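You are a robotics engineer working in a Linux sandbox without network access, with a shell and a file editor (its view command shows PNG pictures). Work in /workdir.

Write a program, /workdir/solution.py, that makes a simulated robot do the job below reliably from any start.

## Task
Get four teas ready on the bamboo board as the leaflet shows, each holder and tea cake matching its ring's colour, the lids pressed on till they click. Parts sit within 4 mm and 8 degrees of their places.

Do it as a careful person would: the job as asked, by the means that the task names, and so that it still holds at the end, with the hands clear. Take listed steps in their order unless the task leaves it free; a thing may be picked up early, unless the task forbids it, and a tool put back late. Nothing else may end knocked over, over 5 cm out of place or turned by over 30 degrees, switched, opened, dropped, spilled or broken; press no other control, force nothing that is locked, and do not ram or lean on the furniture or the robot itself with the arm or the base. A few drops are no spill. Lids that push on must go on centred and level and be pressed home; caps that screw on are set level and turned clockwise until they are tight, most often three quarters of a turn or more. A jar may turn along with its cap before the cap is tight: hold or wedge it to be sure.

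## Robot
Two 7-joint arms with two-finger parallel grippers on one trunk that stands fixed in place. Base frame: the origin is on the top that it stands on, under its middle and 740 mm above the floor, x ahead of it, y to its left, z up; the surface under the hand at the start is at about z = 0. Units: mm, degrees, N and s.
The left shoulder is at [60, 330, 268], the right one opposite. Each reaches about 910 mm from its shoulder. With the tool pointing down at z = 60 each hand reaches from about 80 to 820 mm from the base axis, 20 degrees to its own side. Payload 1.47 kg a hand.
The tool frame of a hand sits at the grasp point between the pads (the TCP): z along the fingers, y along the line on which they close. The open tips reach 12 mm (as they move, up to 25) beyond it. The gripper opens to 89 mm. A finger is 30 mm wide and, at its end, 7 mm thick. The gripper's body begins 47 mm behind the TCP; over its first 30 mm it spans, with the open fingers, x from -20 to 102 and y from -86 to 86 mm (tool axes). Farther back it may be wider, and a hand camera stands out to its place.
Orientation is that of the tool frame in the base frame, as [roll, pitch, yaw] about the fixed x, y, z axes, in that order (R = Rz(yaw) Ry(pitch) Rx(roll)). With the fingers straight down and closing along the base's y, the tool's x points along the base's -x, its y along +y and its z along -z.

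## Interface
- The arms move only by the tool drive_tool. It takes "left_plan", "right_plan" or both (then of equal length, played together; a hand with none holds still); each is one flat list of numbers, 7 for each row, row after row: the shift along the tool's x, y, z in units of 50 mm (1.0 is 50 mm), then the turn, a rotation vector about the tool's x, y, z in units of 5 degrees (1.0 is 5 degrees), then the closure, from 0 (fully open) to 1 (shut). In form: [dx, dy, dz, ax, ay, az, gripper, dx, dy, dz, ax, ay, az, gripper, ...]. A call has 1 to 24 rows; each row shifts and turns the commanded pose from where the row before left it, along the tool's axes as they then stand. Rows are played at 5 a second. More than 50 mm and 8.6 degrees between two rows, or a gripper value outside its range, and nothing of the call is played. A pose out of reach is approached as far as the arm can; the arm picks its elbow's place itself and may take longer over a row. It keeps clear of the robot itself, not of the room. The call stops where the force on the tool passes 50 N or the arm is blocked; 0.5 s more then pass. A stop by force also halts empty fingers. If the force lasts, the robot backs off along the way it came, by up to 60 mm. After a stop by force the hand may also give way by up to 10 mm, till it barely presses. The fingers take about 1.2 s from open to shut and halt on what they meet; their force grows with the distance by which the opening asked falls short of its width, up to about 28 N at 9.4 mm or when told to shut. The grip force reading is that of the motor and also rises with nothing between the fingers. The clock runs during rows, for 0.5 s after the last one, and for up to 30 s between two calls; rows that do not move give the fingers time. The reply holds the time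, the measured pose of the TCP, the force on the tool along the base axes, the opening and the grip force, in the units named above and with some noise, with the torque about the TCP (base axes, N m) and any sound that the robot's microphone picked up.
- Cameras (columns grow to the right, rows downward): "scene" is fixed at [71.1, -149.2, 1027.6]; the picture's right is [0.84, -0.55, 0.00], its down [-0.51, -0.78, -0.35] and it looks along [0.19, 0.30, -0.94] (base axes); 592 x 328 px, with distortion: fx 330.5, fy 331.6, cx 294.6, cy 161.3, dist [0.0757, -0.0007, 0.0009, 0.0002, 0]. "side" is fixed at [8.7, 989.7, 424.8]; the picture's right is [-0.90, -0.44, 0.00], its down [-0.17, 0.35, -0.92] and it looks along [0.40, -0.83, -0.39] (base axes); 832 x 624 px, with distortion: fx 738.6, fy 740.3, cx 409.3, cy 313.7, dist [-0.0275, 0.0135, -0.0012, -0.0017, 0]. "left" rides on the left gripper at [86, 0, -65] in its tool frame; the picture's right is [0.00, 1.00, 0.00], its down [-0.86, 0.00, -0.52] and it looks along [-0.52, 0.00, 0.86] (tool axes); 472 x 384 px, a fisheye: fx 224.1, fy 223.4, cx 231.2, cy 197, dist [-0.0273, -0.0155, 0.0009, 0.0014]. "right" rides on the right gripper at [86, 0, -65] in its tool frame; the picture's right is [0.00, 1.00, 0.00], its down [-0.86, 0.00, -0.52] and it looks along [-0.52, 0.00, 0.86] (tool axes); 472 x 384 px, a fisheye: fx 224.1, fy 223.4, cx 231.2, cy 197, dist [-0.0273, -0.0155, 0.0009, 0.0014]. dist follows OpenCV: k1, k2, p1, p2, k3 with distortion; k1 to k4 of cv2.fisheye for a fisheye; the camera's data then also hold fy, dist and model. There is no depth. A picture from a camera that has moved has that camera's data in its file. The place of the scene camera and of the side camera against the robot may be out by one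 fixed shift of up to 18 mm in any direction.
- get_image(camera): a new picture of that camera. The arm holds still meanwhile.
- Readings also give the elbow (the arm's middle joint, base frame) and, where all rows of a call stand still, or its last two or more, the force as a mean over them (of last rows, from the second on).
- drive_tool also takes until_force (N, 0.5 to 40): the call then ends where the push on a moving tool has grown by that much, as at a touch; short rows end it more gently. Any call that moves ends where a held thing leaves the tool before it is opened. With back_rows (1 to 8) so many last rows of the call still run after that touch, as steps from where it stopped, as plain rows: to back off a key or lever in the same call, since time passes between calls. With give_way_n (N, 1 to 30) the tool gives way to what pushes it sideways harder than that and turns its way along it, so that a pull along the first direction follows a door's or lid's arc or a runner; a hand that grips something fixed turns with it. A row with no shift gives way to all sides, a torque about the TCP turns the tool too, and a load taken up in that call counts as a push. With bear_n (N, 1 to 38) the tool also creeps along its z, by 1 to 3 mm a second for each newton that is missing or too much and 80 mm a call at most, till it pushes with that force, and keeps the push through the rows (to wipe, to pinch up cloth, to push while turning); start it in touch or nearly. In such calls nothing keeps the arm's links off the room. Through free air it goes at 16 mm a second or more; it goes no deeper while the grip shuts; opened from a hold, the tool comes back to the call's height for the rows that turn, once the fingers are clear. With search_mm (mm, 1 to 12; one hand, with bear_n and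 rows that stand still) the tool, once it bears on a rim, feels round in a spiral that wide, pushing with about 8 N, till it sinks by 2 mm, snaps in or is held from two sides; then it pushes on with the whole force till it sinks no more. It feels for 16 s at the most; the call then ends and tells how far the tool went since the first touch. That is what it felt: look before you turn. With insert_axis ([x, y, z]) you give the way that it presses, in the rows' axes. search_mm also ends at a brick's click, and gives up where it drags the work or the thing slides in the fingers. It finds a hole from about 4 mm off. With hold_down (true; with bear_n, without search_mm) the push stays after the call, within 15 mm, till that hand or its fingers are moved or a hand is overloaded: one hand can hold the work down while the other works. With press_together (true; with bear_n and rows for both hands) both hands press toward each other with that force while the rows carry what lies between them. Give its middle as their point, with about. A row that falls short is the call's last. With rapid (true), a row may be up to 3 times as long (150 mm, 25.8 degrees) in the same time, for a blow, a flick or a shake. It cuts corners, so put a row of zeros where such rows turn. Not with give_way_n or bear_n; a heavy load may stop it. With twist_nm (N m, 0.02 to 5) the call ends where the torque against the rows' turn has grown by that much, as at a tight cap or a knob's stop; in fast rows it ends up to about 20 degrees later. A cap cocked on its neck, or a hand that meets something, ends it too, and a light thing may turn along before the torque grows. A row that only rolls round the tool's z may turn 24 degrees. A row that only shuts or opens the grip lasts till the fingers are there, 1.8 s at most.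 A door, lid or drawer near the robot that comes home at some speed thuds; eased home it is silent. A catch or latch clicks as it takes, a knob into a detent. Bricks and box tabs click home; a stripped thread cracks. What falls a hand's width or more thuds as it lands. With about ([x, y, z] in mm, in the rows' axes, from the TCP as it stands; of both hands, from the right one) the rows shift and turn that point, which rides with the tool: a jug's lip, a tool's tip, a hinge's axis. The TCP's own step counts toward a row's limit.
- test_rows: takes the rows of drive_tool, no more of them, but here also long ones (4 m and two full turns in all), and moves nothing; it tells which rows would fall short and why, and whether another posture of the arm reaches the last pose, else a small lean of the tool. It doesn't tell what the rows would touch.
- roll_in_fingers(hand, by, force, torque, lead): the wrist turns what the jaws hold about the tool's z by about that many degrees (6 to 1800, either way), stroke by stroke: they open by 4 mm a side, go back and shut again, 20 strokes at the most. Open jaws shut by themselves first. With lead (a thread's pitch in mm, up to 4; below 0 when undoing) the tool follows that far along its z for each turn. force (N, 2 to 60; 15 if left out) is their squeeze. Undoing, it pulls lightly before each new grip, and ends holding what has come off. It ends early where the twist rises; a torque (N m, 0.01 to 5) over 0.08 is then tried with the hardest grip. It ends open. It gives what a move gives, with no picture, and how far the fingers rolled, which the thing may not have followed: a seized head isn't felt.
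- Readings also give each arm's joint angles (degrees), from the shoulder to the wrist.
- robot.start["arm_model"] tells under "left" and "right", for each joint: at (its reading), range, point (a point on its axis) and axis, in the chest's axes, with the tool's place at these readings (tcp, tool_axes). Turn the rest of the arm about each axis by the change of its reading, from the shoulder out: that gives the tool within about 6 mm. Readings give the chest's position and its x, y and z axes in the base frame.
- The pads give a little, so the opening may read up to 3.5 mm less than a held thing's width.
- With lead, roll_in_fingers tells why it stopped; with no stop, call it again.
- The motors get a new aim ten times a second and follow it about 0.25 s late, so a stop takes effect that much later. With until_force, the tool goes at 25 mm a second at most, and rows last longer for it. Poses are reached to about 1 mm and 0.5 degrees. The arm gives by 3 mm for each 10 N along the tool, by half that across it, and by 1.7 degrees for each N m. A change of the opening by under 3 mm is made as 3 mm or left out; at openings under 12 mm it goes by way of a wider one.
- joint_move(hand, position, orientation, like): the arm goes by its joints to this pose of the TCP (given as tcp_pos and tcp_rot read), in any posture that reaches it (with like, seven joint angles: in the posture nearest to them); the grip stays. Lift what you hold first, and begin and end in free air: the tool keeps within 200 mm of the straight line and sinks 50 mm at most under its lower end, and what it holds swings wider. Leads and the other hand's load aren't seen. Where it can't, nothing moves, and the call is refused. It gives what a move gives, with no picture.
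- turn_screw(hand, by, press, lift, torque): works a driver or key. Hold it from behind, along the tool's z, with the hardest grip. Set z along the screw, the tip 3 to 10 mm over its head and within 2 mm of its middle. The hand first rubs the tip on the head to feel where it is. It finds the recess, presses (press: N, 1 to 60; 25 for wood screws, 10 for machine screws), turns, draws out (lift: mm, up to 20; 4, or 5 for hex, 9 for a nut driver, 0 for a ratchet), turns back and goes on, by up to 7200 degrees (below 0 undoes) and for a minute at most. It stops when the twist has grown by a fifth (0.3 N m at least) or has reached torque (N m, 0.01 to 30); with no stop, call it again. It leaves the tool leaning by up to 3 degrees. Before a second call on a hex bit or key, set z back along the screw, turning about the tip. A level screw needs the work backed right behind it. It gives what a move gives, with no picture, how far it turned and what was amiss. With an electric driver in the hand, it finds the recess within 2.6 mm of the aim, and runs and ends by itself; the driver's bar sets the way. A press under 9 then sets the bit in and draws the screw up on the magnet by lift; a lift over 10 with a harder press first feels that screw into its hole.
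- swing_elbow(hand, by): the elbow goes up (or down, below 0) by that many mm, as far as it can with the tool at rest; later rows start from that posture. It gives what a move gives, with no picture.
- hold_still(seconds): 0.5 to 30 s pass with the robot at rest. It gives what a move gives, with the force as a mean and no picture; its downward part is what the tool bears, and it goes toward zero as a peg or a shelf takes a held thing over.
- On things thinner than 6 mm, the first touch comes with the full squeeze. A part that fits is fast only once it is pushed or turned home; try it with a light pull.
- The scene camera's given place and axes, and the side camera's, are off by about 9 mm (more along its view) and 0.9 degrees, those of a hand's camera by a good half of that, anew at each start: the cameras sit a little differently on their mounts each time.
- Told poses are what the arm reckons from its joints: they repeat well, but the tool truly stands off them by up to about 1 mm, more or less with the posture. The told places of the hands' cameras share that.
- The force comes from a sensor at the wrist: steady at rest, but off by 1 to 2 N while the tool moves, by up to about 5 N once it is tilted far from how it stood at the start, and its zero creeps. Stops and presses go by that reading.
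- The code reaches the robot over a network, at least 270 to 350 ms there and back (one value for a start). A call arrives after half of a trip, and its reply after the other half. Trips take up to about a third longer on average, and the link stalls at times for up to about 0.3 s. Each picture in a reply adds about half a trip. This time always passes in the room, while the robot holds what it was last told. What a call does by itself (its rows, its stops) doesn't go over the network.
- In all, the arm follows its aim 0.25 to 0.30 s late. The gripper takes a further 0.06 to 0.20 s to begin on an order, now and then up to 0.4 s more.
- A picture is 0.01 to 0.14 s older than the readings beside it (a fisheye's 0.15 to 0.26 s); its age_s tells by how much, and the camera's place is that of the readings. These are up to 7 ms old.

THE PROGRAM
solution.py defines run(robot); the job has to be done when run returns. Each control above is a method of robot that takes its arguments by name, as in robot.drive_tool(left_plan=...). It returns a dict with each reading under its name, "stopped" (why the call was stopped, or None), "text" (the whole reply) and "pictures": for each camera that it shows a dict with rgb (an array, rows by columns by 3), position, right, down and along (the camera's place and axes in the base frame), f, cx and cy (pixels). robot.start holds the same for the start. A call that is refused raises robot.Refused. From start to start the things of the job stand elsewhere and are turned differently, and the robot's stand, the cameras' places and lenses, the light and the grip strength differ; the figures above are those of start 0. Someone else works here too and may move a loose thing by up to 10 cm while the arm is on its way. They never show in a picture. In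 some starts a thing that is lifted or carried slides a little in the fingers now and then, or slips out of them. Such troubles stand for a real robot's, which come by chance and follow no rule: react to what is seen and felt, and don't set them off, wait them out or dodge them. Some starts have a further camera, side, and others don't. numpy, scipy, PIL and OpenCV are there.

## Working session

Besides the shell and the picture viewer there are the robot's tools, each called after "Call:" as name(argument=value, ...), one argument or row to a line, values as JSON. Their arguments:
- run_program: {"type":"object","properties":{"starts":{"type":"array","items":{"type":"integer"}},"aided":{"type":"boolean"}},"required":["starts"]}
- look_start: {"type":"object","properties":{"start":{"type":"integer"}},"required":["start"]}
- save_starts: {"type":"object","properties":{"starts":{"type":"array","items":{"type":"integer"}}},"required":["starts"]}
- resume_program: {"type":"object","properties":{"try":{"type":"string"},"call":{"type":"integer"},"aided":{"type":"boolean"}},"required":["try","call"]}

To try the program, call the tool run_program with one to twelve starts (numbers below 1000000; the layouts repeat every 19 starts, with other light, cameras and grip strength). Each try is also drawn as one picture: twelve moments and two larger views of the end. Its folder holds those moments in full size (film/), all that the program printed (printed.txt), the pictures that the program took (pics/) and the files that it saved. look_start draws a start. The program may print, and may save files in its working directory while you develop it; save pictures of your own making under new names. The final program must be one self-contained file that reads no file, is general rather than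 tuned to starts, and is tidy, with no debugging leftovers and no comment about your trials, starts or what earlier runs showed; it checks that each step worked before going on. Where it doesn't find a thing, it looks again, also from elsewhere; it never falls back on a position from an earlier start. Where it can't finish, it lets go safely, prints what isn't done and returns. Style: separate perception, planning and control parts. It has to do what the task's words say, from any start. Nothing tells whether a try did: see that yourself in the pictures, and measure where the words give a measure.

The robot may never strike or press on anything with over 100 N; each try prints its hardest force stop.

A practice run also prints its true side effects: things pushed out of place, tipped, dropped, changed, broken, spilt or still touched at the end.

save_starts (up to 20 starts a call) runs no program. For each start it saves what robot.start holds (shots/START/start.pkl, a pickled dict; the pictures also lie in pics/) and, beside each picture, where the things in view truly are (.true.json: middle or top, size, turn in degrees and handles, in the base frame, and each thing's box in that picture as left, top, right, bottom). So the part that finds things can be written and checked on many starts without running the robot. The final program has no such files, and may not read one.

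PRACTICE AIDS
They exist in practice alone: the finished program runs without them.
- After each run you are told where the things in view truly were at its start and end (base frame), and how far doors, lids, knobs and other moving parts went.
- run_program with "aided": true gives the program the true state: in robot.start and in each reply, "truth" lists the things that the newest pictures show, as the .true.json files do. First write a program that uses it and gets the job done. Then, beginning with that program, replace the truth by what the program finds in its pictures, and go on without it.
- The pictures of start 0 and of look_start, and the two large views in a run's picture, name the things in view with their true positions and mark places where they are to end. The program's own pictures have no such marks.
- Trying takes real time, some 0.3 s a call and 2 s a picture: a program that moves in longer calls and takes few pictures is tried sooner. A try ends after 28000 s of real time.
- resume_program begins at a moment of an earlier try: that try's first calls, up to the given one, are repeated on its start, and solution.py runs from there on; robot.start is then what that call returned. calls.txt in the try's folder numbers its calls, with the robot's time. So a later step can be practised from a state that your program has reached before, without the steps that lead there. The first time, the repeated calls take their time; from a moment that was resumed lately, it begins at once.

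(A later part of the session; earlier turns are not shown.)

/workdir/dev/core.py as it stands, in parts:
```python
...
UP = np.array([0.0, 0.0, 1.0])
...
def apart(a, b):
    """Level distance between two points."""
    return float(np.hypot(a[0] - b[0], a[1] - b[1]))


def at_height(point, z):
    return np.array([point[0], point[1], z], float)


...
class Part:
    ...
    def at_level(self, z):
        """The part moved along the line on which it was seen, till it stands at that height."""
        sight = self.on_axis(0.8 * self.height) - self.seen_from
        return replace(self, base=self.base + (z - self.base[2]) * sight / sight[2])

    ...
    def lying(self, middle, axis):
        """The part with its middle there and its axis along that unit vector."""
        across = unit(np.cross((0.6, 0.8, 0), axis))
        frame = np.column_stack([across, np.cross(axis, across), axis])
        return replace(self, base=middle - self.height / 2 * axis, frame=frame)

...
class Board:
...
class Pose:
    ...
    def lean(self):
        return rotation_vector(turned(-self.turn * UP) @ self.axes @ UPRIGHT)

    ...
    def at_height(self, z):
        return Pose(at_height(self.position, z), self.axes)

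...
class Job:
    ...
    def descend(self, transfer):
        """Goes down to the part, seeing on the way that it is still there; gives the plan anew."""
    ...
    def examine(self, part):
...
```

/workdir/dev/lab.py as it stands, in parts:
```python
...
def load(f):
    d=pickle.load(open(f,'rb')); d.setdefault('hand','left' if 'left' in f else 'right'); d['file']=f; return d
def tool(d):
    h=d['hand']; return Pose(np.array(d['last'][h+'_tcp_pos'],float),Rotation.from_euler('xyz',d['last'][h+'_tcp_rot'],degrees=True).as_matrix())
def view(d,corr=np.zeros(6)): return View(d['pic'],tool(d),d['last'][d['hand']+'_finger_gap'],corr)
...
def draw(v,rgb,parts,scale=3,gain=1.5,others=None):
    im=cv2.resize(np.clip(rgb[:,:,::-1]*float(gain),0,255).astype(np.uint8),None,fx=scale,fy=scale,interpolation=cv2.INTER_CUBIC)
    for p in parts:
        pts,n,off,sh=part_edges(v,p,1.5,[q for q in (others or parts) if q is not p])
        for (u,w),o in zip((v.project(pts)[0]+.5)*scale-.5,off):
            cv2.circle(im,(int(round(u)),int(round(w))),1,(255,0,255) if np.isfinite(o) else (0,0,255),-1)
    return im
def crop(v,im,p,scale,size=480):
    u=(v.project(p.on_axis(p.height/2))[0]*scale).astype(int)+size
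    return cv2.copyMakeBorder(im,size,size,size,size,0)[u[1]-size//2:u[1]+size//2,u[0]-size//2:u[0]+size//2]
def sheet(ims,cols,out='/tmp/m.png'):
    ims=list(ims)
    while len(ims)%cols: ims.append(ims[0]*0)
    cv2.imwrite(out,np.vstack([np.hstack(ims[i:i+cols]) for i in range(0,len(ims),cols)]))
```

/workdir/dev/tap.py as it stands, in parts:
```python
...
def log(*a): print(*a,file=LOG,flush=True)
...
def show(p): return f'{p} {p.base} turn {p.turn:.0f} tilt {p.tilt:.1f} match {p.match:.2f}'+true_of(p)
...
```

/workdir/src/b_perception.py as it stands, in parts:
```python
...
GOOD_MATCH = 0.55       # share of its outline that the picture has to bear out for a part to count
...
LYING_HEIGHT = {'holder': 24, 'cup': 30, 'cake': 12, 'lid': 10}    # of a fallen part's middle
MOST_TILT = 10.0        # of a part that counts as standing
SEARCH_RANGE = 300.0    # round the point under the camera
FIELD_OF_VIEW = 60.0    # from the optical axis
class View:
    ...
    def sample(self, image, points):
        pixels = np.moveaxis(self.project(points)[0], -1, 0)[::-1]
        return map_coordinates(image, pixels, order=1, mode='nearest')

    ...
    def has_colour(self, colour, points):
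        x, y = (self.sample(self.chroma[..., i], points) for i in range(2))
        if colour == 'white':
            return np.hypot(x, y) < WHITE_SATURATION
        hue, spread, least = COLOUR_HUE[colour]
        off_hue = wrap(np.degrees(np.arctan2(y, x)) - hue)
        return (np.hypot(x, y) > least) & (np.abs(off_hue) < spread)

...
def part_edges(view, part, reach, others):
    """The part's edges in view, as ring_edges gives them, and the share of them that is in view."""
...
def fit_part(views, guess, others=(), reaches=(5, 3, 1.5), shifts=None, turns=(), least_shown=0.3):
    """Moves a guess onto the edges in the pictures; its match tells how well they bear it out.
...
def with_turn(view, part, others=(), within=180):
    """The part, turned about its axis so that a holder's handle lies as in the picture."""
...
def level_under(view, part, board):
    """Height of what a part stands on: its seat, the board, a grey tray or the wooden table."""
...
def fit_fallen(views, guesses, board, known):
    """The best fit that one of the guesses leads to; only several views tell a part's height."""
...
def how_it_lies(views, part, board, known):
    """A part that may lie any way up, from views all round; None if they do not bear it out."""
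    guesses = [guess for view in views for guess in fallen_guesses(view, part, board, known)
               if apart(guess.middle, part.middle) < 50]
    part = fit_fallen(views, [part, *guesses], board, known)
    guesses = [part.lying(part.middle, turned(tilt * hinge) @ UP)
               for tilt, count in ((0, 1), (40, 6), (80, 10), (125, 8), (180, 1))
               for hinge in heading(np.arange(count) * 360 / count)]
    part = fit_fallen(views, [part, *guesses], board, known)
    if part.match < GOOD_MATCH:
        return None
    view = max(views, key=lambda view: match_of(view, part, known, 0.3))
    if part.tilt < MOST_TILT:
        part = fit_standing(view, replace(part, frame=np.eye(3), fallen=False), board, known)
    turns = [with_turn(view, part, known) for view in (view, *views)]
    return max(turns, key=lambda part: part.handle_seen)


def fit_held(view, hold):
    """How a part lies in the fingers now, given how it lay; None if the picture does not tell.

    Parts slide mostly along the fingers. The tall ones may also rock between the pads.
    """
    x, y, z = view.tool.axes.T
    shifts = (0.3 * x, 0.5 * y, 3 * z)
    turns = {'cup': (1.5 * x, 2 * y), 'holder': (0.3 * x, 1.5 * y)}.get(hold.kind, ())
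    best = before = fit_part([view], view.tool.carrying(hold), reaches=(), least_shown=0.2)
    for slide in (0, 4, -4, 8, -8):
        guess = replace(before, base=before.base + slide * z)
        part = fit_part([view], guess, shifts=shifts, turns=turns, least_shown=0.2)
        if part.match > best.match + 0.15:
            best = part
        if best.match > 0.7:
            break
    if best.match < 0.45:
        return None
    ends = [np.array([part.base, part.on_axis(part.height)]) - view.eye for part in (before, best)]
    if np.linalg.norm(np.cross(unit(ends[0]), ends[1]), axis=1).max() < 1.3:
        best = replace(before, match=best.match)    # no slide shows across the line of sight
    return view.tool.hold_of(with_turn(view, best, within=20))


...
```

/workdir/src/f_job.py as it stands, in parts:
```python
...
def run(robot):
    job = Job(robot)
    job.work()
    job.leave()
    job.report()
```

```bash
cd /workdir && cat > dev/t31.py <<'EOF'
# examine sets: list / show.  t31.py run n1 n2 ... (first pic numbers)
from lab import *
import re
def sets(run):
    pics=[]; out=[]
    for l in open(f'runs/{run}/log.txt'):
        l=l.strip()
        if l.startswith('pic '): pics.append(int(l.split()[1]))
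        if l.startswith('examined'):
            F=[f for n in pics for f in glob.glob(f'runs/{run}/v{n:03d}*examine.pkl')]; pics=[]
            m=re.match(r'examined (\w+) (\w+) \[(.*?)\]',l)
            out.append((F,m[2],m[1],np.array(m[3].split(),float),l))
    return out
def scene_of(d):
    s=pickle.loads(d['scene']); return Board(**s['board']),[Part(**p) for p in s['loose']],[Part(**p) for p in s['placed'].values()]
if __name__=='__main__':
    ims=[]
    for F,kind,colour,base,l in sets(sys.argv[1]):
        if not F: continue
        n=int(os.path.basename(F[0])[1:4])
        if len(sys.argv)==2: print(n,kind,colour,base,l.split('->')[1][:80]); continue
        if str(n) in sys.argv[2:]:
            for f in (F*3)[:3]:
                d=load(f); v=view(d,d['corr']); p=min(scene_of(d)[1],key=lambda p:np.linalg.norm(p.base-base))
                ims.append(crop(v,draw(v,d['pic']['rgb'],[],2,1.2),p,2,330))
    if ims: sheet(ims,3)
EOF
python3 dev/t31.py 028_start0 | grep -n "lid\|yellow" | head -16 | cut -c1-130; python3 dev/t31.py 028_start4 | grep lid | cut -c1-130;  python3 dev/t31.py 028_start2 | grep "lid\|cake" | cut -c1-130
```

```text
11:66 cake yellow [183.5 -92.6   4. ]  None None
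13:82 cake yellow [269.7 215.3  23.3]  yellow cake [267.6 221.2  17.7] turn -34 tilt 18.2 match 0.97 err [-2.4  0.6 -1
14:85 cake yellow [299.4 440.2   4. ]  yellow cake [296.6 441.1  16.4] turn 143 tilt 171.8 match 0.91 err [-0.5 -0.9 -
15:88 cake yellow [291.4 444.9  24.8]  yellow cake [286.  446.   21.5] turn 141 tilt 136.7 match 0.81 err [ 0.1  0.4 -
16:91 cake yellow [306.4 440.2  18.1]  yellow cake [309.1 446.8  16.2] turn 145 tilt 175.9 match 0.93 err [-0.7  0.2 -
17:94 cake yellow [292.1 444.5  25.1]  yellow cake [305.1 434.4   4. ] turn 0 tilt 0.0 match 0.99 err [-0.9 -0.6 -0.2]
18:102 lid white [286.3 -56.9  23.1]  white lid [287.2 -55.3  27.6] turn 143 tilt 170.3 match 0.89 err [-52.2  16.4  
19:105 lid white [ 339.6 -255.8   44.1]  None None
20:109 lid white [ 338.6 -212.9   23.5]  white lid [ 339.6 -213.5   21.3] turn 142 tilt 172.3 match 0.73 True
21:112 lid white [ 339.6 -255.7   39.5]  white lid [ 330.6 -199.6   21.2] turn 143 tilt 171.0 match 0.85 True
22:115 lid white [ 339.6 -255.7   39.5]  None None
23:119 lid white [ 324.7 -215.7    4.8]  white lid [ 322.4 -207.8   22.1] turn 143 tilt 171.3 match 0.69 True
24:122 lid white [ 339.6 -255.7   39.5]  white lid [ 343.9 -199.8   20.9] turn 143 tilt 171.0 match 0.80 True
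25:125 lid white [ 339.6 -255.7   39.5]  white lid [ 318.7 -209.1   13.4] turn -33 tilt 11.5 match 0.68 True
26:128 lid white [ 339.6 -246.6    4. ]  white lid [ 339.7 -244.3   21.7] turn 143 tilt 171.3 match 0.67 True
27:131 lid white [ 339.6 -255.5   45. ]  white lid [ 347.2 -213.    14.5] turn -25 tilt 12.8 match 0.83 True
33 lid white [ 349.9 -132.2    4. ]  white lid [ 349.8 -132.2    4. ] turn 0 tilt 0.0 match 0.94 err [-0.2 -0.2  0.2
110 lid white [386.4 226.6  19.1]  white lid [388.3 231.4  22.5] turn 143 tilt 174.3 match 0.99 err [  0.3  -2.5 -
113 lid white [340.1 486.5  45. ]  white lid [340.5 506.1  28.8] turn 137 tilt 168.4 match 0.91 err [ 0.3 -0.1  1.
116 lid white [340.1 486.3  37.8]  white lid [344.3 504.4   4. ] turn 0 tilt 0.0 match 0.56 err [ 2.3  0.4 -5.8] t
124 lid white [380.7 -77.1   4.9]  white lid [381.8 -73.7  12.9] turn -37 tilt 13.9 match 0.99 err [ 0.8  0.  -0.2
128 lid white [229.5 478.8  10.3]  white lid [230.6 482.6   4. ] turn 0 tilt 0.0 match 0.99 err [ 0.6 -0.4  0.2] t
110 cake yellow [255.4 255.    4. ]  yellow cake [258.9 248.   11. ] turn -38 tilt 30.1 match 0.91 err [-0.4  1.7  5
113 cake yellow [300.  339.9   5. ]  yellow cake [297.6 347.   23.7] turn 145 tilt 167.1 match 0.96 err [-0.5  0.4  
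116 cake yellow [300.  330.1  25. ]  yellow cake [296.3 335.7  20.7] turn 141 tilt 123.0 match 0.84 err [ 0.3 -0.2 -
119 cake yellow [304.9 342.7  16.9]  yellow cake [308.3 344.3   4. ] turn 0 tilt 0.0 match 1.00 err [ 0.3 -0.7 -0.2]
127 cake green [ 256.2 -166.4    4. ]  green cake [ 260.6 -158.9   24.6] turn 158 tilt 153.3 match 0.81 err [-0.1 -2.2
131 cake green [ 260.6 -158.9   24.6]  green cake [ 259.8 -158.1   24.2] turn 160 tilt 151.8 match 0.85 err [-0.3 -1.8
138 cake green [ 259.8 -158.1   24.2]  green cake [ 257.7 -159.9   12.4] turn -37 tilt 29.4 match 0.82 err [ 1.  -2.4 
146 lid white [347.8 224.7  22.8]  white lid [346.9 215.9   4. ] turn 0 tilt 0.0 match 0.49 err [ -0.1 -11.1  -5.8
150 lid white [347.  227.4   4. ]  white lid [347.  226.1   4. ] turn 0 tilt 0.0 match 0.58 err [ 0.  -0.9 -5.8] t
```

```bash
cd /workdir && python3 dev/t31.py 028_start0 85 88 109 128 && cp /tmp/m.png /tmp/m1.png && python3 dev/t31.py 028_start2 110 127 150 && cp /tmp/m.png /tmp/m2.png
```

```text
(no output)
```

View /tmp/m1.png

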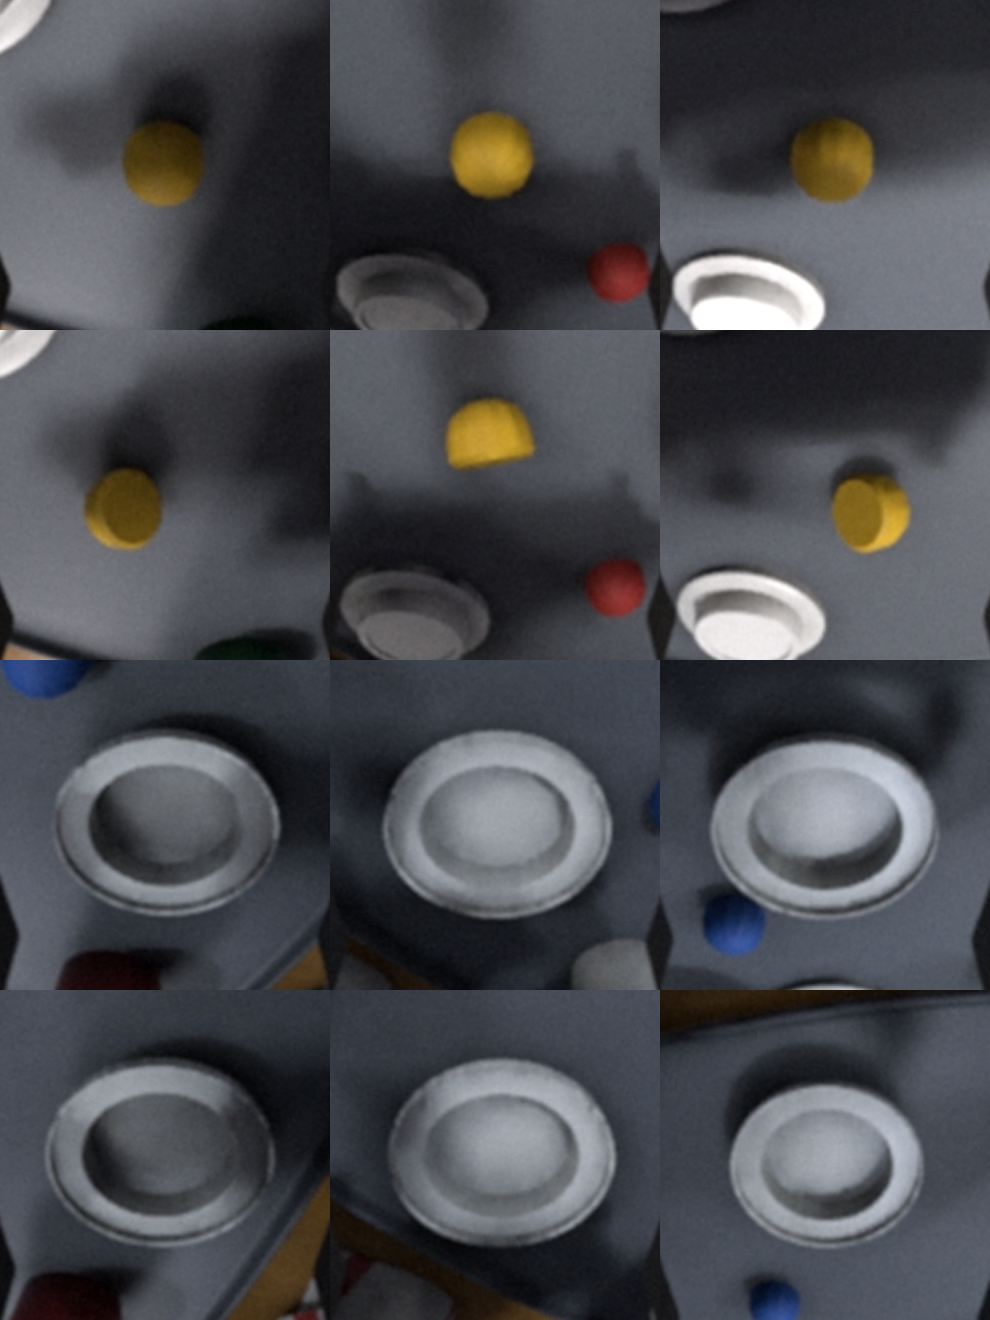

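View /tmp/m2.png

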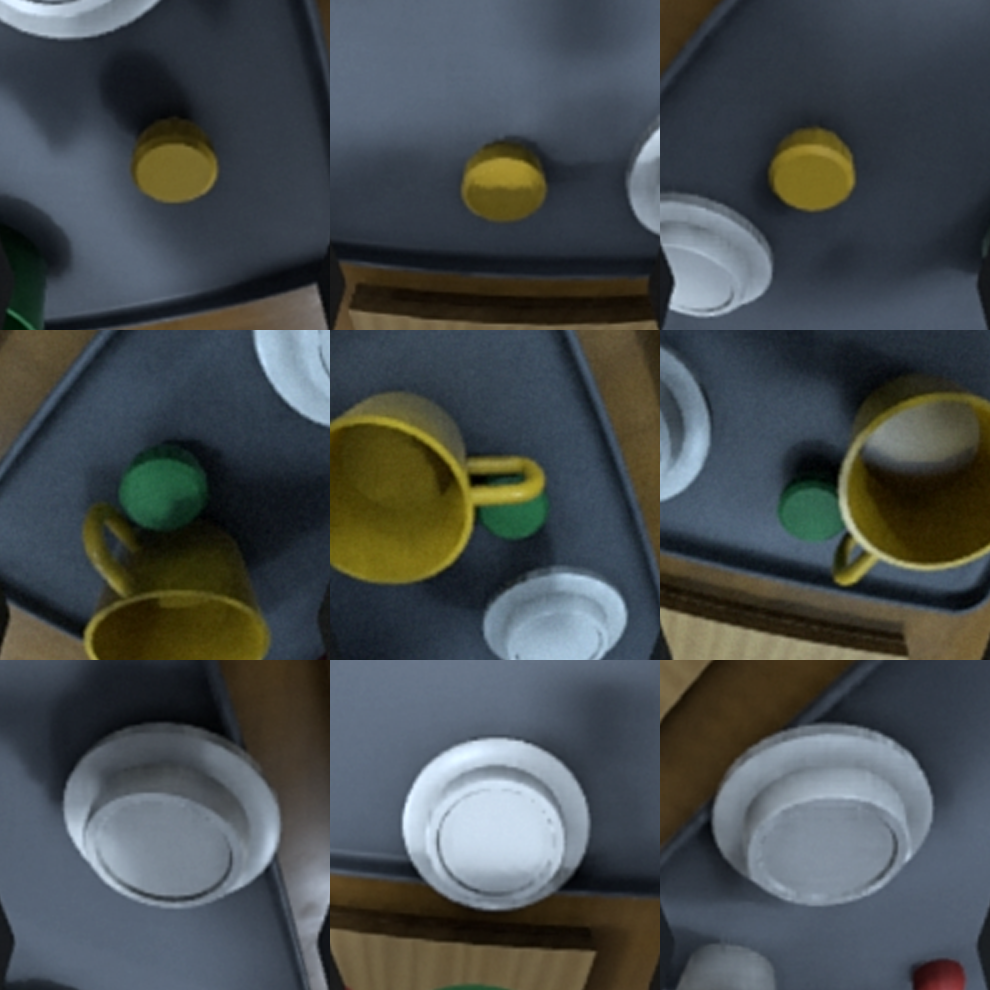

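```bash
cd /workdir && python3 - <<'EOF'
def sub(f, a, b, n=1):
    s=open(f).read(); assert s.count(a)>=1, (f,a); assert n!=1 or s.count(a)==1, ('dup',f,a); open(f,'w').write(s.replace(a,b))
P='src/b_perception.py'; J='src/f_job.py'; D='src/d_planning.py'
s=open(P).read()
a=s.index("    part = fit_fallen(views, [part, *guesses], board, known)\n    if part.match < GOOD_MATCH"); b=s.index('def fit_held(')
s=s[:a]+'''    part = fit_fallen(views, [part, *guesses], board, known)
    level = level_under(views[0], part.lying(part.middle, UP), board)
    middle = at_height(part.middle, level + part.height / 2)
    standing = fit_part(views, replace(part.lying(middle, UP), fallen=False), known)
    upside_down = fit_part(views, part.lying(middle, -UP), known)
    part = max(standing, upside_down, replace(part, match=part.match - 0.1), key=lambda p: p.match)
    if part.match < 0.62:
        return None
    return max((with_turn(view, part, known) for view in views), key=lambda p: p.handle_seen)


'''+s[b:]
open(P,'w').write(s)
sub(P,"MOST_TILT = 10.0        # of a part that counts as standing\n","")
EOF
python3 dev/build.py; cat > dev/t32.py <<'EOF'
# how_it_lies on recorded examine sets: t32.py kind runs...
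from t31 import *
from multiprocessing import Pool
def one(c):
    run,(F,kind,colour,base,l)=c
    D=[load(f) for f in F]; V=[view(d,d['corr']) for d in D]; B,L,_=scene_of(D[0]); p=min(L,key=lambda p:np.linalg.norm(p.base-base)); known=[q for q in L if q is not p]
    ms=[]; f=core.fit_part
    def spy(*a,**k):
        r=f(*a,**k); ms.append(r); return r
    core.fit_part=spy; t0=time.time()
    r=how_it_lies(V,p,B,known); core.fit_part=f
    T=[t for t in D[-1]['truth'] if kind in t['name'] and t['name'].startswith(colour) and ('guest' in t['name'])==(kind=='cup') and apart(t['centre'],p.middle)<45]
    free=max(ms[-8:-2],key=lambda p:p.match)
    return f"{run[4:]} {os.path.basename(F[0])[1:4]} {colour} free {free.tilt:.0f} m{free.match:.2f} low{free.lowest:.0f} up {ms[-2].match:.2f} down {ms[-1].match:.2f} -> {r and round(r.tilt)} true {[(t['tilt'],np.round((r or free).middle-t['centre']).tolist()) for t in T[:1]]} {time.time()-t0:.0f}s"
if __name__=='__main__':
    C=[(run,s) for run in sys.argv[2:] for s in sets(run) if len(s[0])>1 and s[1]==sys.argv[1]]
    C=[c for i,c in enumerate(C) if not (c[0]=='028_start0' and int(os.path.basename(c[1][0][0])[1:4])>131)]
    with Pool(2) as p:
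        for r in p.imap(one,C): print(r,flush=True)
EOF
for k in cake lid; do python3 dev/t32.py $k 028_start0 028_start2 028_start3 028_start4; done
```

```text
start0 029 blue free 103 m0.60 low-3 up 0.49 down 0.19 -> None true [] 7s
start0 033 blue free 71 m0.40 low2 up 0.26 down 0.21 -> None true [] 7s
start0 066 yellow free 140 m0.12 low14 up 0.00 down 0.00 -> None true [] 5s
start0 074 green free 3 m0.97 low17 up 0.93 down 0.16 -> 0 true [(0, [-1.0, 0.0, -0.0])] 5s
start0 082 yellow free 18 m0.97 low14 up 0.89 down 0.24 -> 0 true [(0, [-1.0, 1.0, -0.0])] 4s
start0 085 yellow free 172 m0.91 low-3 up 0.92 down 0.23 -> 0 true [(0, [-0.0, -1.0, -0.0])] 5s
start0 088 yellow free 137 m0.81 low3 up 0.33 down 0.74 -> 180 true [(127, [1.0, -2.0, -2.0])] 5s
start0 091 yellow free 176 m0.93 low-3 up 0.91 down 0.25 -> 0 true [(0, [-1.0, 0.0, -0.0])] 4s
start0 094 yellow free 0 m0.90 low4 up 0.86 down 0.23 -> 0 true [(0, [-1.0, -0.0, -0.0])] 5s
start2 110 yellow free 30 m0.91 low5 up 0.29 down 0.86 -> 180 true [(180, [-0.0, -0.0, -0.0])] 4s
start2 113 yellow free 167 m0.96 low4 up 0.18 down 0.92 -> 180 true [(180, [0.0, 0.0, -0.0])] 4s
start2 116 yellow free 123 m0.84 low4 up 0.43 down 0.71 -> 123 true [(127, [0.0, -0.0, -1.0])] 4s
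start2 119 yellow free 178 m1.00 low-4 up 0.96 down 0.20 -> 0 true [(0, [0.0, -1.0, -0.0])] 4s
start2 127 green free 153 m0.81 low5 up 0.28 down 0.61 -> 153 true [(180, [-0.0, -2.0, 2.0])] 5s
start2 131 green free 152 m0.85 low5 up 0.31 down 0.65 -> 152 true [(180, [-0.0, -2.0, 2.0])] 5s
start2 138 green free 29 m0.82 low6 up 0.31 down 0.65 -> 29 true [(180, [1.0, -2.0, 7.0])] 4s
start3 034 green free 72 m0.50 low-3 up 0.26 down 0.18 -> None true [] 6s
start3 099 green free 179 m0.99 low-4 up 0.99 down 0.21 -> 0 true [(0, [1.0, 1.0, -0.0])] 4s
start4 026 yellow free 42 m0.62 low2 up 0.33 down 0.48 -> None true [] 6s
start4 030 yellow free 37 m0.53 low3 up 0.31 down 0.33 -> None true [] 6s
start4 090 blue free 59 m0.34 low1 up 0.00 down 0.05 -> None true [] 5s
start4 094 blue free 88 m0.58 low-2 up 0.00 down 0.00 -> None true [] 5s
start4 098 blue free 81 m0.57 low-1 up 0.00 down 0.00 -> None true [] 5s
start4 102 blue free 90 m0.57 low1 up 0.00 down 0.00 -> None true [] 5s
start0 102 white free 170 m0.89 low5 up 0.16 down 0.58 -> 170 true [] 5s
start0 105 white free 92 m0.27 low23 up 0.03 down 0.05 -> None true [] 3s
start0 109 white free 172 m0.73 low-0 up 0.22 down 0.89 -> 180 true [] 4s
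start0 112 white free 171 m0.85 low-1 up 0.31 down 0.80 -> 180 true [] 4s
start0 115 white free 35 m0.47 low-4 up 0.19 down 0.40 -> None true [] 4s
start0 119 white free 9 m0.70 low11 up 0.18 down 0.74 -> 180 true [] 4s
start0 122 white free 171 m0.80 low-1 up 0.33 down 0.83 -> 180 true [] 4s
start0 125 white free 12 m0.68 low6 up 0.35 down 0.74 -> 180 true [] 4s
start0 128 white free 171 m0.67 low-0 up 0.17 down 0.81 -> 180 true [] 4s
start0 131 white free 13 m0.83 low6 up 0.30 down 0.83 -> 180 true [] 4s
start2 146 white free 9 m0.99 low4 up 0.51 down 0.45 -> 9 true [(9, [-0.0, -0.0, -0.0])] 4s
start2 150 white free 9 m0.99 low4 up 0.54 down 0.46 -> 9 true [(9, [-0.0, -0.0, -0.0])] 4s
start3 107 white free 32 m0.99 low18 up 0.24 down 0.49 -> 32 true [(33, [-0.0, -0.0, 0.0])] 3s
start3 110 white free 1 m0.85 low3 up 0.99 down 0.16 -> 0 true [(0, [1.0, 1.0, 0.0])] 4s
start3 118 white free 11 m1.00 low4 up 0.56 down 0.48 -> 11 true [(11, [1.0, -0.0, -0.0])] 4s
start3 121 white free 0 m0.89 low4 up 0.99 down 0.21 -> 0 true [(0, [-0.0, -0.0, 0.0])] 4s
start4 033 white free 1 m0.85 low3 up 0.94 down 0.23 -> 0 true [(0, [-0.0, -0.0, 0.0])] 4s
start4 110 white free 6 m0.99 low13 up 0.24 down 0.78 -> 174 true [(7, [0.0, -2.0, -12.0])] 4s
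start4 113 white free 11 m0.94 low16 up 0.25 down 0.64 -> 168 true [(168, [0.0, -0.0, 2.0])] 4s
start4 116 white free 9 m0.97 low5 up 0.54 down 0.50 -> 9 true [(9, [1.0, -1.0, 1.0])] 4s
start4 124 white free 14 m0.99 low4 up 0.42 down 0.65 -> 14 true [(14, [1.0, 0.0, -0.0])] 4s
start4 128 white free 0 m0.82 low4 up 0.99 down 0.17 -> 0 true [(0, [1.0, -0.0, 0.0])] 4s
```

```bash
cd /workdir && cat dev/t23.py; python3 - <<'EOF'
import pickle,glob
for n in (12,13,14,15,16,17):
    f=glob.glob(f'/workdir/runs/028_start2/v{n:03d}*')[0]; d=pickle.load(open(f,'rb')); L=d['last']; h=d['hand']
    print(n,f[-22:],L[h+'_tcp_pos'],L[h+'_tcp_rot'],L[h+'_joint angles'],L[h+'_elbow'])
d=pickle.load(open(glob.glob('/workdir/shots/*/start.pkl')[0],'rb')); print(d['arm_model']['left']['range'])
EOF
sed -n 49,62p runs/028_start2/log.txt | cut -c1-200; grep -c "fell short" runs/02[57]*/log.txt | grep -v ":0"
```

```text
from lab import *
np.set_printoptions(precision=0)
for run in sorted(glob.glob(f'runs/{sys.argv[1]}')):
    J={'left':[],'right':[]}
    for f in sorted(glob.glob(f'{run}/v*.pkl')):
        d=load(f); h=d['hand']; j=d['last'][h+'_joint angles']; J[h].append(j)
        if len(sys.argv)>2 and int(sys.argv[2])<=int(os.path.basename(f)[1:4])<=int(sys.argv[3]): T=tool(d); print(os.path.basename(f)[:22].ljust(22),T.position,round(T.turn),T.lean[:2],np.array(j),np.array(d['last'][h+'_elbow']))
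    for h in J: a=np.array(J[h]); print(run[5:],h[0],a.min(0),a.max(0))
12 2/v012_left_survey.pkl [230.0, 209.7, 220.3] [-179.9, 0.1, 0.3] [14.1, -59.7, 16.4, 160.0, 14.3, 79.1, 20.0] [-164.1, 371.0, 459.1]
13 v013_left_approach.pkl [225.8, 353.5, 150.3] [-179.9, 10.0, 70.0] [-21.5, -61.0, 3.0, 172.4, 10.5, 75.3, 46.5] [-154.0, 243.0, 456.0]
14 /v014_left_descend.pkl [225.5, 353.1, 82.5] [-179.9, 10.0, 70.0] [-20.0, -52.3, 3.9, 180.9, 12.9, 58.2, 44.7] [-126.1, 257.9, 488.9]
15 /v015_left_recover.pkl [226.3, 353.1, 209.9] [-179.9, 10.0, 70.0] [-38.0, -64.0, 14.2, 162.4, 18.7, 89.2, 35.8] [-122.0, 171.0, 442.1]
16 v016_left_approach.pkl [115.8, 136.8, 149.8] [179.8, 0.0, 170.4] [65.2, -57.5, 9.4, 171.9, 8.6, 65.7, -122.9] [-39.9, 525.8, 469.0]
17 /v017_left_descend.pkl [116.2, 136.1, 74.8] [179.8, 0.0, 170.4] [66.9, -44.7, 11.1, 180.1, 10.9, 44.7, -122.6] [-15.9, 481.8, 513.2]
[[-175.0, 175.0], [-116.0, 118.0], [-175.0, 175.0], [-3.0, 181.0], [-175.0, 175.0], [-95.0, 178.0], [-175.0, 175.0]]
SETBACK the left arm fell short
recover t=118.5
      drive left 3  [225.8, 353.0, 70.1] F [-0.1, -0.8, 0.0] gap 78.1 0.1 t 120.0  
      pic 15 [226.3, 353.1, 209.9] [ 0.8  0.6 -0.9]
RESULT None unfound [] fallen [] tipped []
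      pic 16 [115.8, 136.8, 149.8] [ 1.2  0.3 -0.7]
    plan left blue holder [115.8 136.    0. ] turn 137 tilt 0.0 match 0.83 err [ 0.2  0.3 -0. ] tilt 0 dturn 0.7 blue turn 170 lean 0 -> -57
take t=137.6
  descend t=137.6
      drive left 16 {'until_force': 4} [116.1, 136.0, 74.7] F [-0.3, -0.5, -0.2] gap 78.1 0.2 t 143.9  
      drive left 3  [116.2, 136.1, 74.8] F [0.0, -0.2, 0.0] gap 78.1 0.1 t 145.3  
      pic 17 [116.2, 136.1, 74.8] [ 1.3  0.5 -0.6]
    close blue holder [115.9 135.9   0. ] turn 137 tilt 0.0 match 0.81 err [ 0.2  0.2 -0. ] tilt 0 dturn 0.6
      drive left 7 {'until_force': 4} [116.3, 136.2, 43.5] F [0.0, -0.5, 0.6] gap 78.1 0.0 t 149.7  
runs/025_start38/log.txt:2
```

```bash
cd /workdir && cat > dev/t33.py <<'EOF'
# fit_close on a recorded picture
from t31 import *
ims=[]
for f in sys.argv[2:]:
    d=load(glob.glob(f'runs/{sys.argv[1]}/v{int(f):03d}*')[0]); v=view(d,d['corr']); B,L,P=scene_of(d); p=min(L,key=lambda p:apart(p.base,v.tool.position))
    oth=[q for q in L if q is not p]
    for z in (0,4):
        g=p.at_level(z); s=fit_part([v],g,oth,least_shown=0.2); print(f,p,z,g.base,s.base,round(s.match,2),part_edges(v,s,1.5,oth)[3], v.has_colour(p.colour,s.middle[None]), [v.sample(v.chroma[...,i],s.middle[None]) for i in (0,1)])
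    ims.append(crop(v,draw(v,d['pic']['rgb'],[s],3,2),s,3,400))
sheet(ims,len(ims))
EOF
python3 dev/t33.py 028_start3 88 89
```

```text
88 blue cake 0 [ 378.93 -308.61    0.  ] [ 377.02 -309.35    0.  ] 0.91 0.5897435897435898 [ True] [array([-0.39], dtype=float32), array([-0.59], dtype=float32)]
88 blue cake 4 [ 380.69 -308.44    4.  ] [ 380.65 -308.78    4.  ] 0.93 0.576271186440678 [ True] [array([-0.35], dtype=float32), array([-0.53], dtype=float32)]
89 blue cake 0 [ 378.93 -308.61    0.  ] [ 378.93 -308.61    0.  ] 0.0 0.0 [False] [array([-0.05], dtype=float32), array([0.05], dtype=float32)]
89 blue cake 4 [ 380.69 -308.44    4.  ] [ 380.69 -308.44    4.  ] 0.0 0.0 [False] [array([-0.04], dtype=float32), array([0.05], dtype=float32)]
```

View /tmp/m.png

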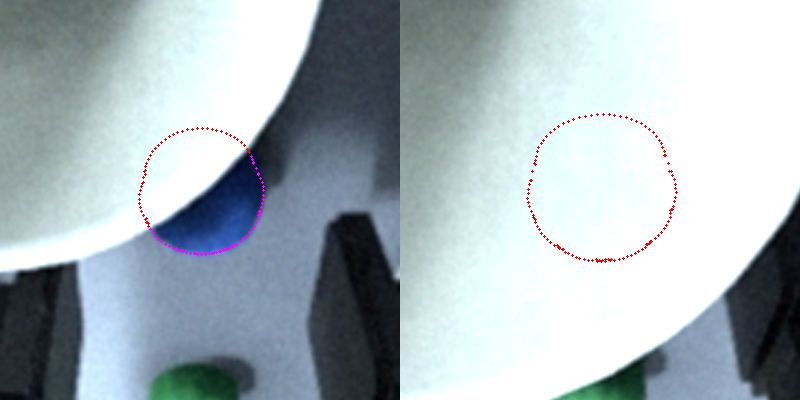

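```bash
cd /workdir && cat > dev/t34.py <<'EOF'
from lab import *
np.set_printoptions(precision=0)
rows=[]
for f in sorted(glob.glob('runs/02[578]*/v*descend.pkl')):
    d=load(f); h=d['hand']; j=np.array(d['last'][h+'_joint angles']); T=tool(d); sh=np.array([60,330 if h=='left' else -330,0])
    if j[3]>176 and T.position[2]>60: rows.append((apart(T.position-150*T.axes[:,2],sh),apart(T.position,sh),f[5:21],T.position[2],T.lean[1],j))
seen=set()
for r in sorted(rows,key=lambda r:r[0]):
    k=(round(r[0]/2),round(r[1]/2),round(r[5][2]/15))
    if k not in seen and r[0]<200: seen.add(k); print(f'{r[0]:.0f} {r[1]:.0f} {r[2]} z{r[3]:.0f} lean{r[4]:.0f}',r[5])
EOF
python3 dev/t34.py
```

```text
169 168 025_start45/v035 z78 lean-0 [ 40. -86. -61. 181. -61.  86. -40.]
171 127 025_start45/v014 z80 lean20 [ 35. -53.  35. 177.  33.  75.  -2.]
172 172 027_start103/v02 z81 lean-0 [  4. -80. -56. 181. -56.  79. 105.]
173 147 025_start32/v021 z82 lean10 [-15. -58. -29. 180. -26.  67.  14.]
173 124 027_start104/v02 z83 lean20 [  5. -47. -12. 177. -14.  69.  -5.]
174 174 025_start44/v021 z80 lean-0 [  2. -76. -53. 181. -54.  75.  54.]
175 170 025_start30/v039 z82 lean10 [ 52. -61. -31. 181. -40.  66. -44.]
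175 175 027_start101/v02 z79 lean0 [  2. -74. -53. 181. -53.  73.  52.]
176 176 028_start3/v014_ z79 lean-0 [ 17. -73. -52. 181. -52.  72. -62.]
176 138 025_start36/v021 z83 lean-20 [  8. -47.  14. 178.  -1.  65. 146.]
178 178 025_start39/v014 z79 lean0 [ 51. -70. -50. 181. -50.  69.   2.]
179 154 025_start29/v014 z83 lean10 [  5. -52.  13. 180.  14.  62.   5.]
179 168 025_start40/v036 z81 lean10 [ 28. -56. -25. 180. -32.  63. -38.]
179 154 025_start39/v021 z84 lean20 [-22. -52. -30. 179.  -8.  62.  56.]
180 169 025_start44/v035 z82 lean10 [ 26. -55. -22. 181. -30.  62. -39.]
180 155 027_start105/v01 z83 lean10 [  6. -51.  12. 180.  13.  62.   6.]
180 167 025_start40/v021 z81 lean10 [  1. -56. -29. 181. -18.  58.  65.]
181 166 025_start33/v038 z81 lean-10 [  12.  -58.  -36.  180.  -25.   61. -113.]
181 167 028_start2/v014_ z82 lean10 [-20. -52.   4. 181.  13.  58.  45.]
181 164 027_start104/v03 z81 lean-10 [  17.  -58.  -38.  180.  -28.   62. -118.]
181 167 025_start39/v035 z82 lean-10 [ 28. -69. -54. 178. -44.  71. -97.]
181 168 027_start102/v03 z81 lean-10 [  10.  -56.  -30.  181.  -19.   59. -115.]
181 162 025_start29/v035 z81 lean-10 [  20.  -57.  -36.  179.  -26.   62. -125.]
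181 165 025_start32/v014 z82 lean10 [ 25. -52.   0. 181.  -8.  58. -40.]
182 161 027_start105/v03 z82 lean-10 [  28.  -61.  -45.  178.  -35.   67. -118.]
182 142 025_start28/v014 z86 lean20 [ 38. -46.  17. 177.   2.  65. -33.]
183 165 025_start32/v035 z81 lean-10 [  18.  -58.  -40.  179.  -28.   62. -117.]
183 183 025_start33/v024 z79 lean0 [  4. -63. -43. 181. -43.  62.  75.]
183 143 027_start104/v01 z83 lean20 [ 45. -44.   6. 177.  -7.  64. -27.]
183 169 027_start106/v03 z82 lean10 [ 36. -52. -11. 180. -20.  58. -39.]
184 163 025_start29/v021 z82 lean10 [-15. -52. -22. 180. -13.  59.  40.]
184 162 027_start103/v01 z81 lean10 [ 11. -49.  -2. 180.  -8.  59. -26.]
184 167 027_start103/v03 z81 lean10 [ 30. -50.  -4. 180. -12.  58. -36.]
184 163 027_start105/v02 z82 lean10 [-19. -50. -15. 180.  -8.  59.  37.]
185 184 025_start45/v021 z79 lean0 [ 22. -87. -66. 177. -65.  88.  90.]
186 186 027_start102/v02 z79 lean0 [ 23. -87. -66. 177. -66.  88.  90.]
188 164 025_start34/v021 z82 lean10 [ 11. -47.  -1. 178.   3.  58.  18.]
188 188 025_start39/v095 z60 lean-0 [ 51. -76. -68. 178. -68.  77.  39.]
189 170 025_start30/v058 z82 lean11 [ 24. -48.   4. 179.  -5.  56. -40.]
190 190 025_start34/v014 z76 lean-0 [ 87. -55. -34. 181. -34.  54. -72.]
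191 169 025_start33/v017 z82 lean10 [ 22. -48. -15. 178.  -6.  57.  37.]
193 193 025_start36/v014 z80 lean0 [ 54. -51. -19. 181. -20.  50. -16.]
195 196 025_start38/v038 z79 lean-0 [ 16. -50.  23. 181.  24.  50. -64.]
196 196 028_start0/v014_ z79 lean-0 [ 26. -48.   8. 181.   9.  47. -54.]
198 198 025_start33/v014 z80 lean0 [ 16. -50.  27. 180.  27.  51.  26.]
```

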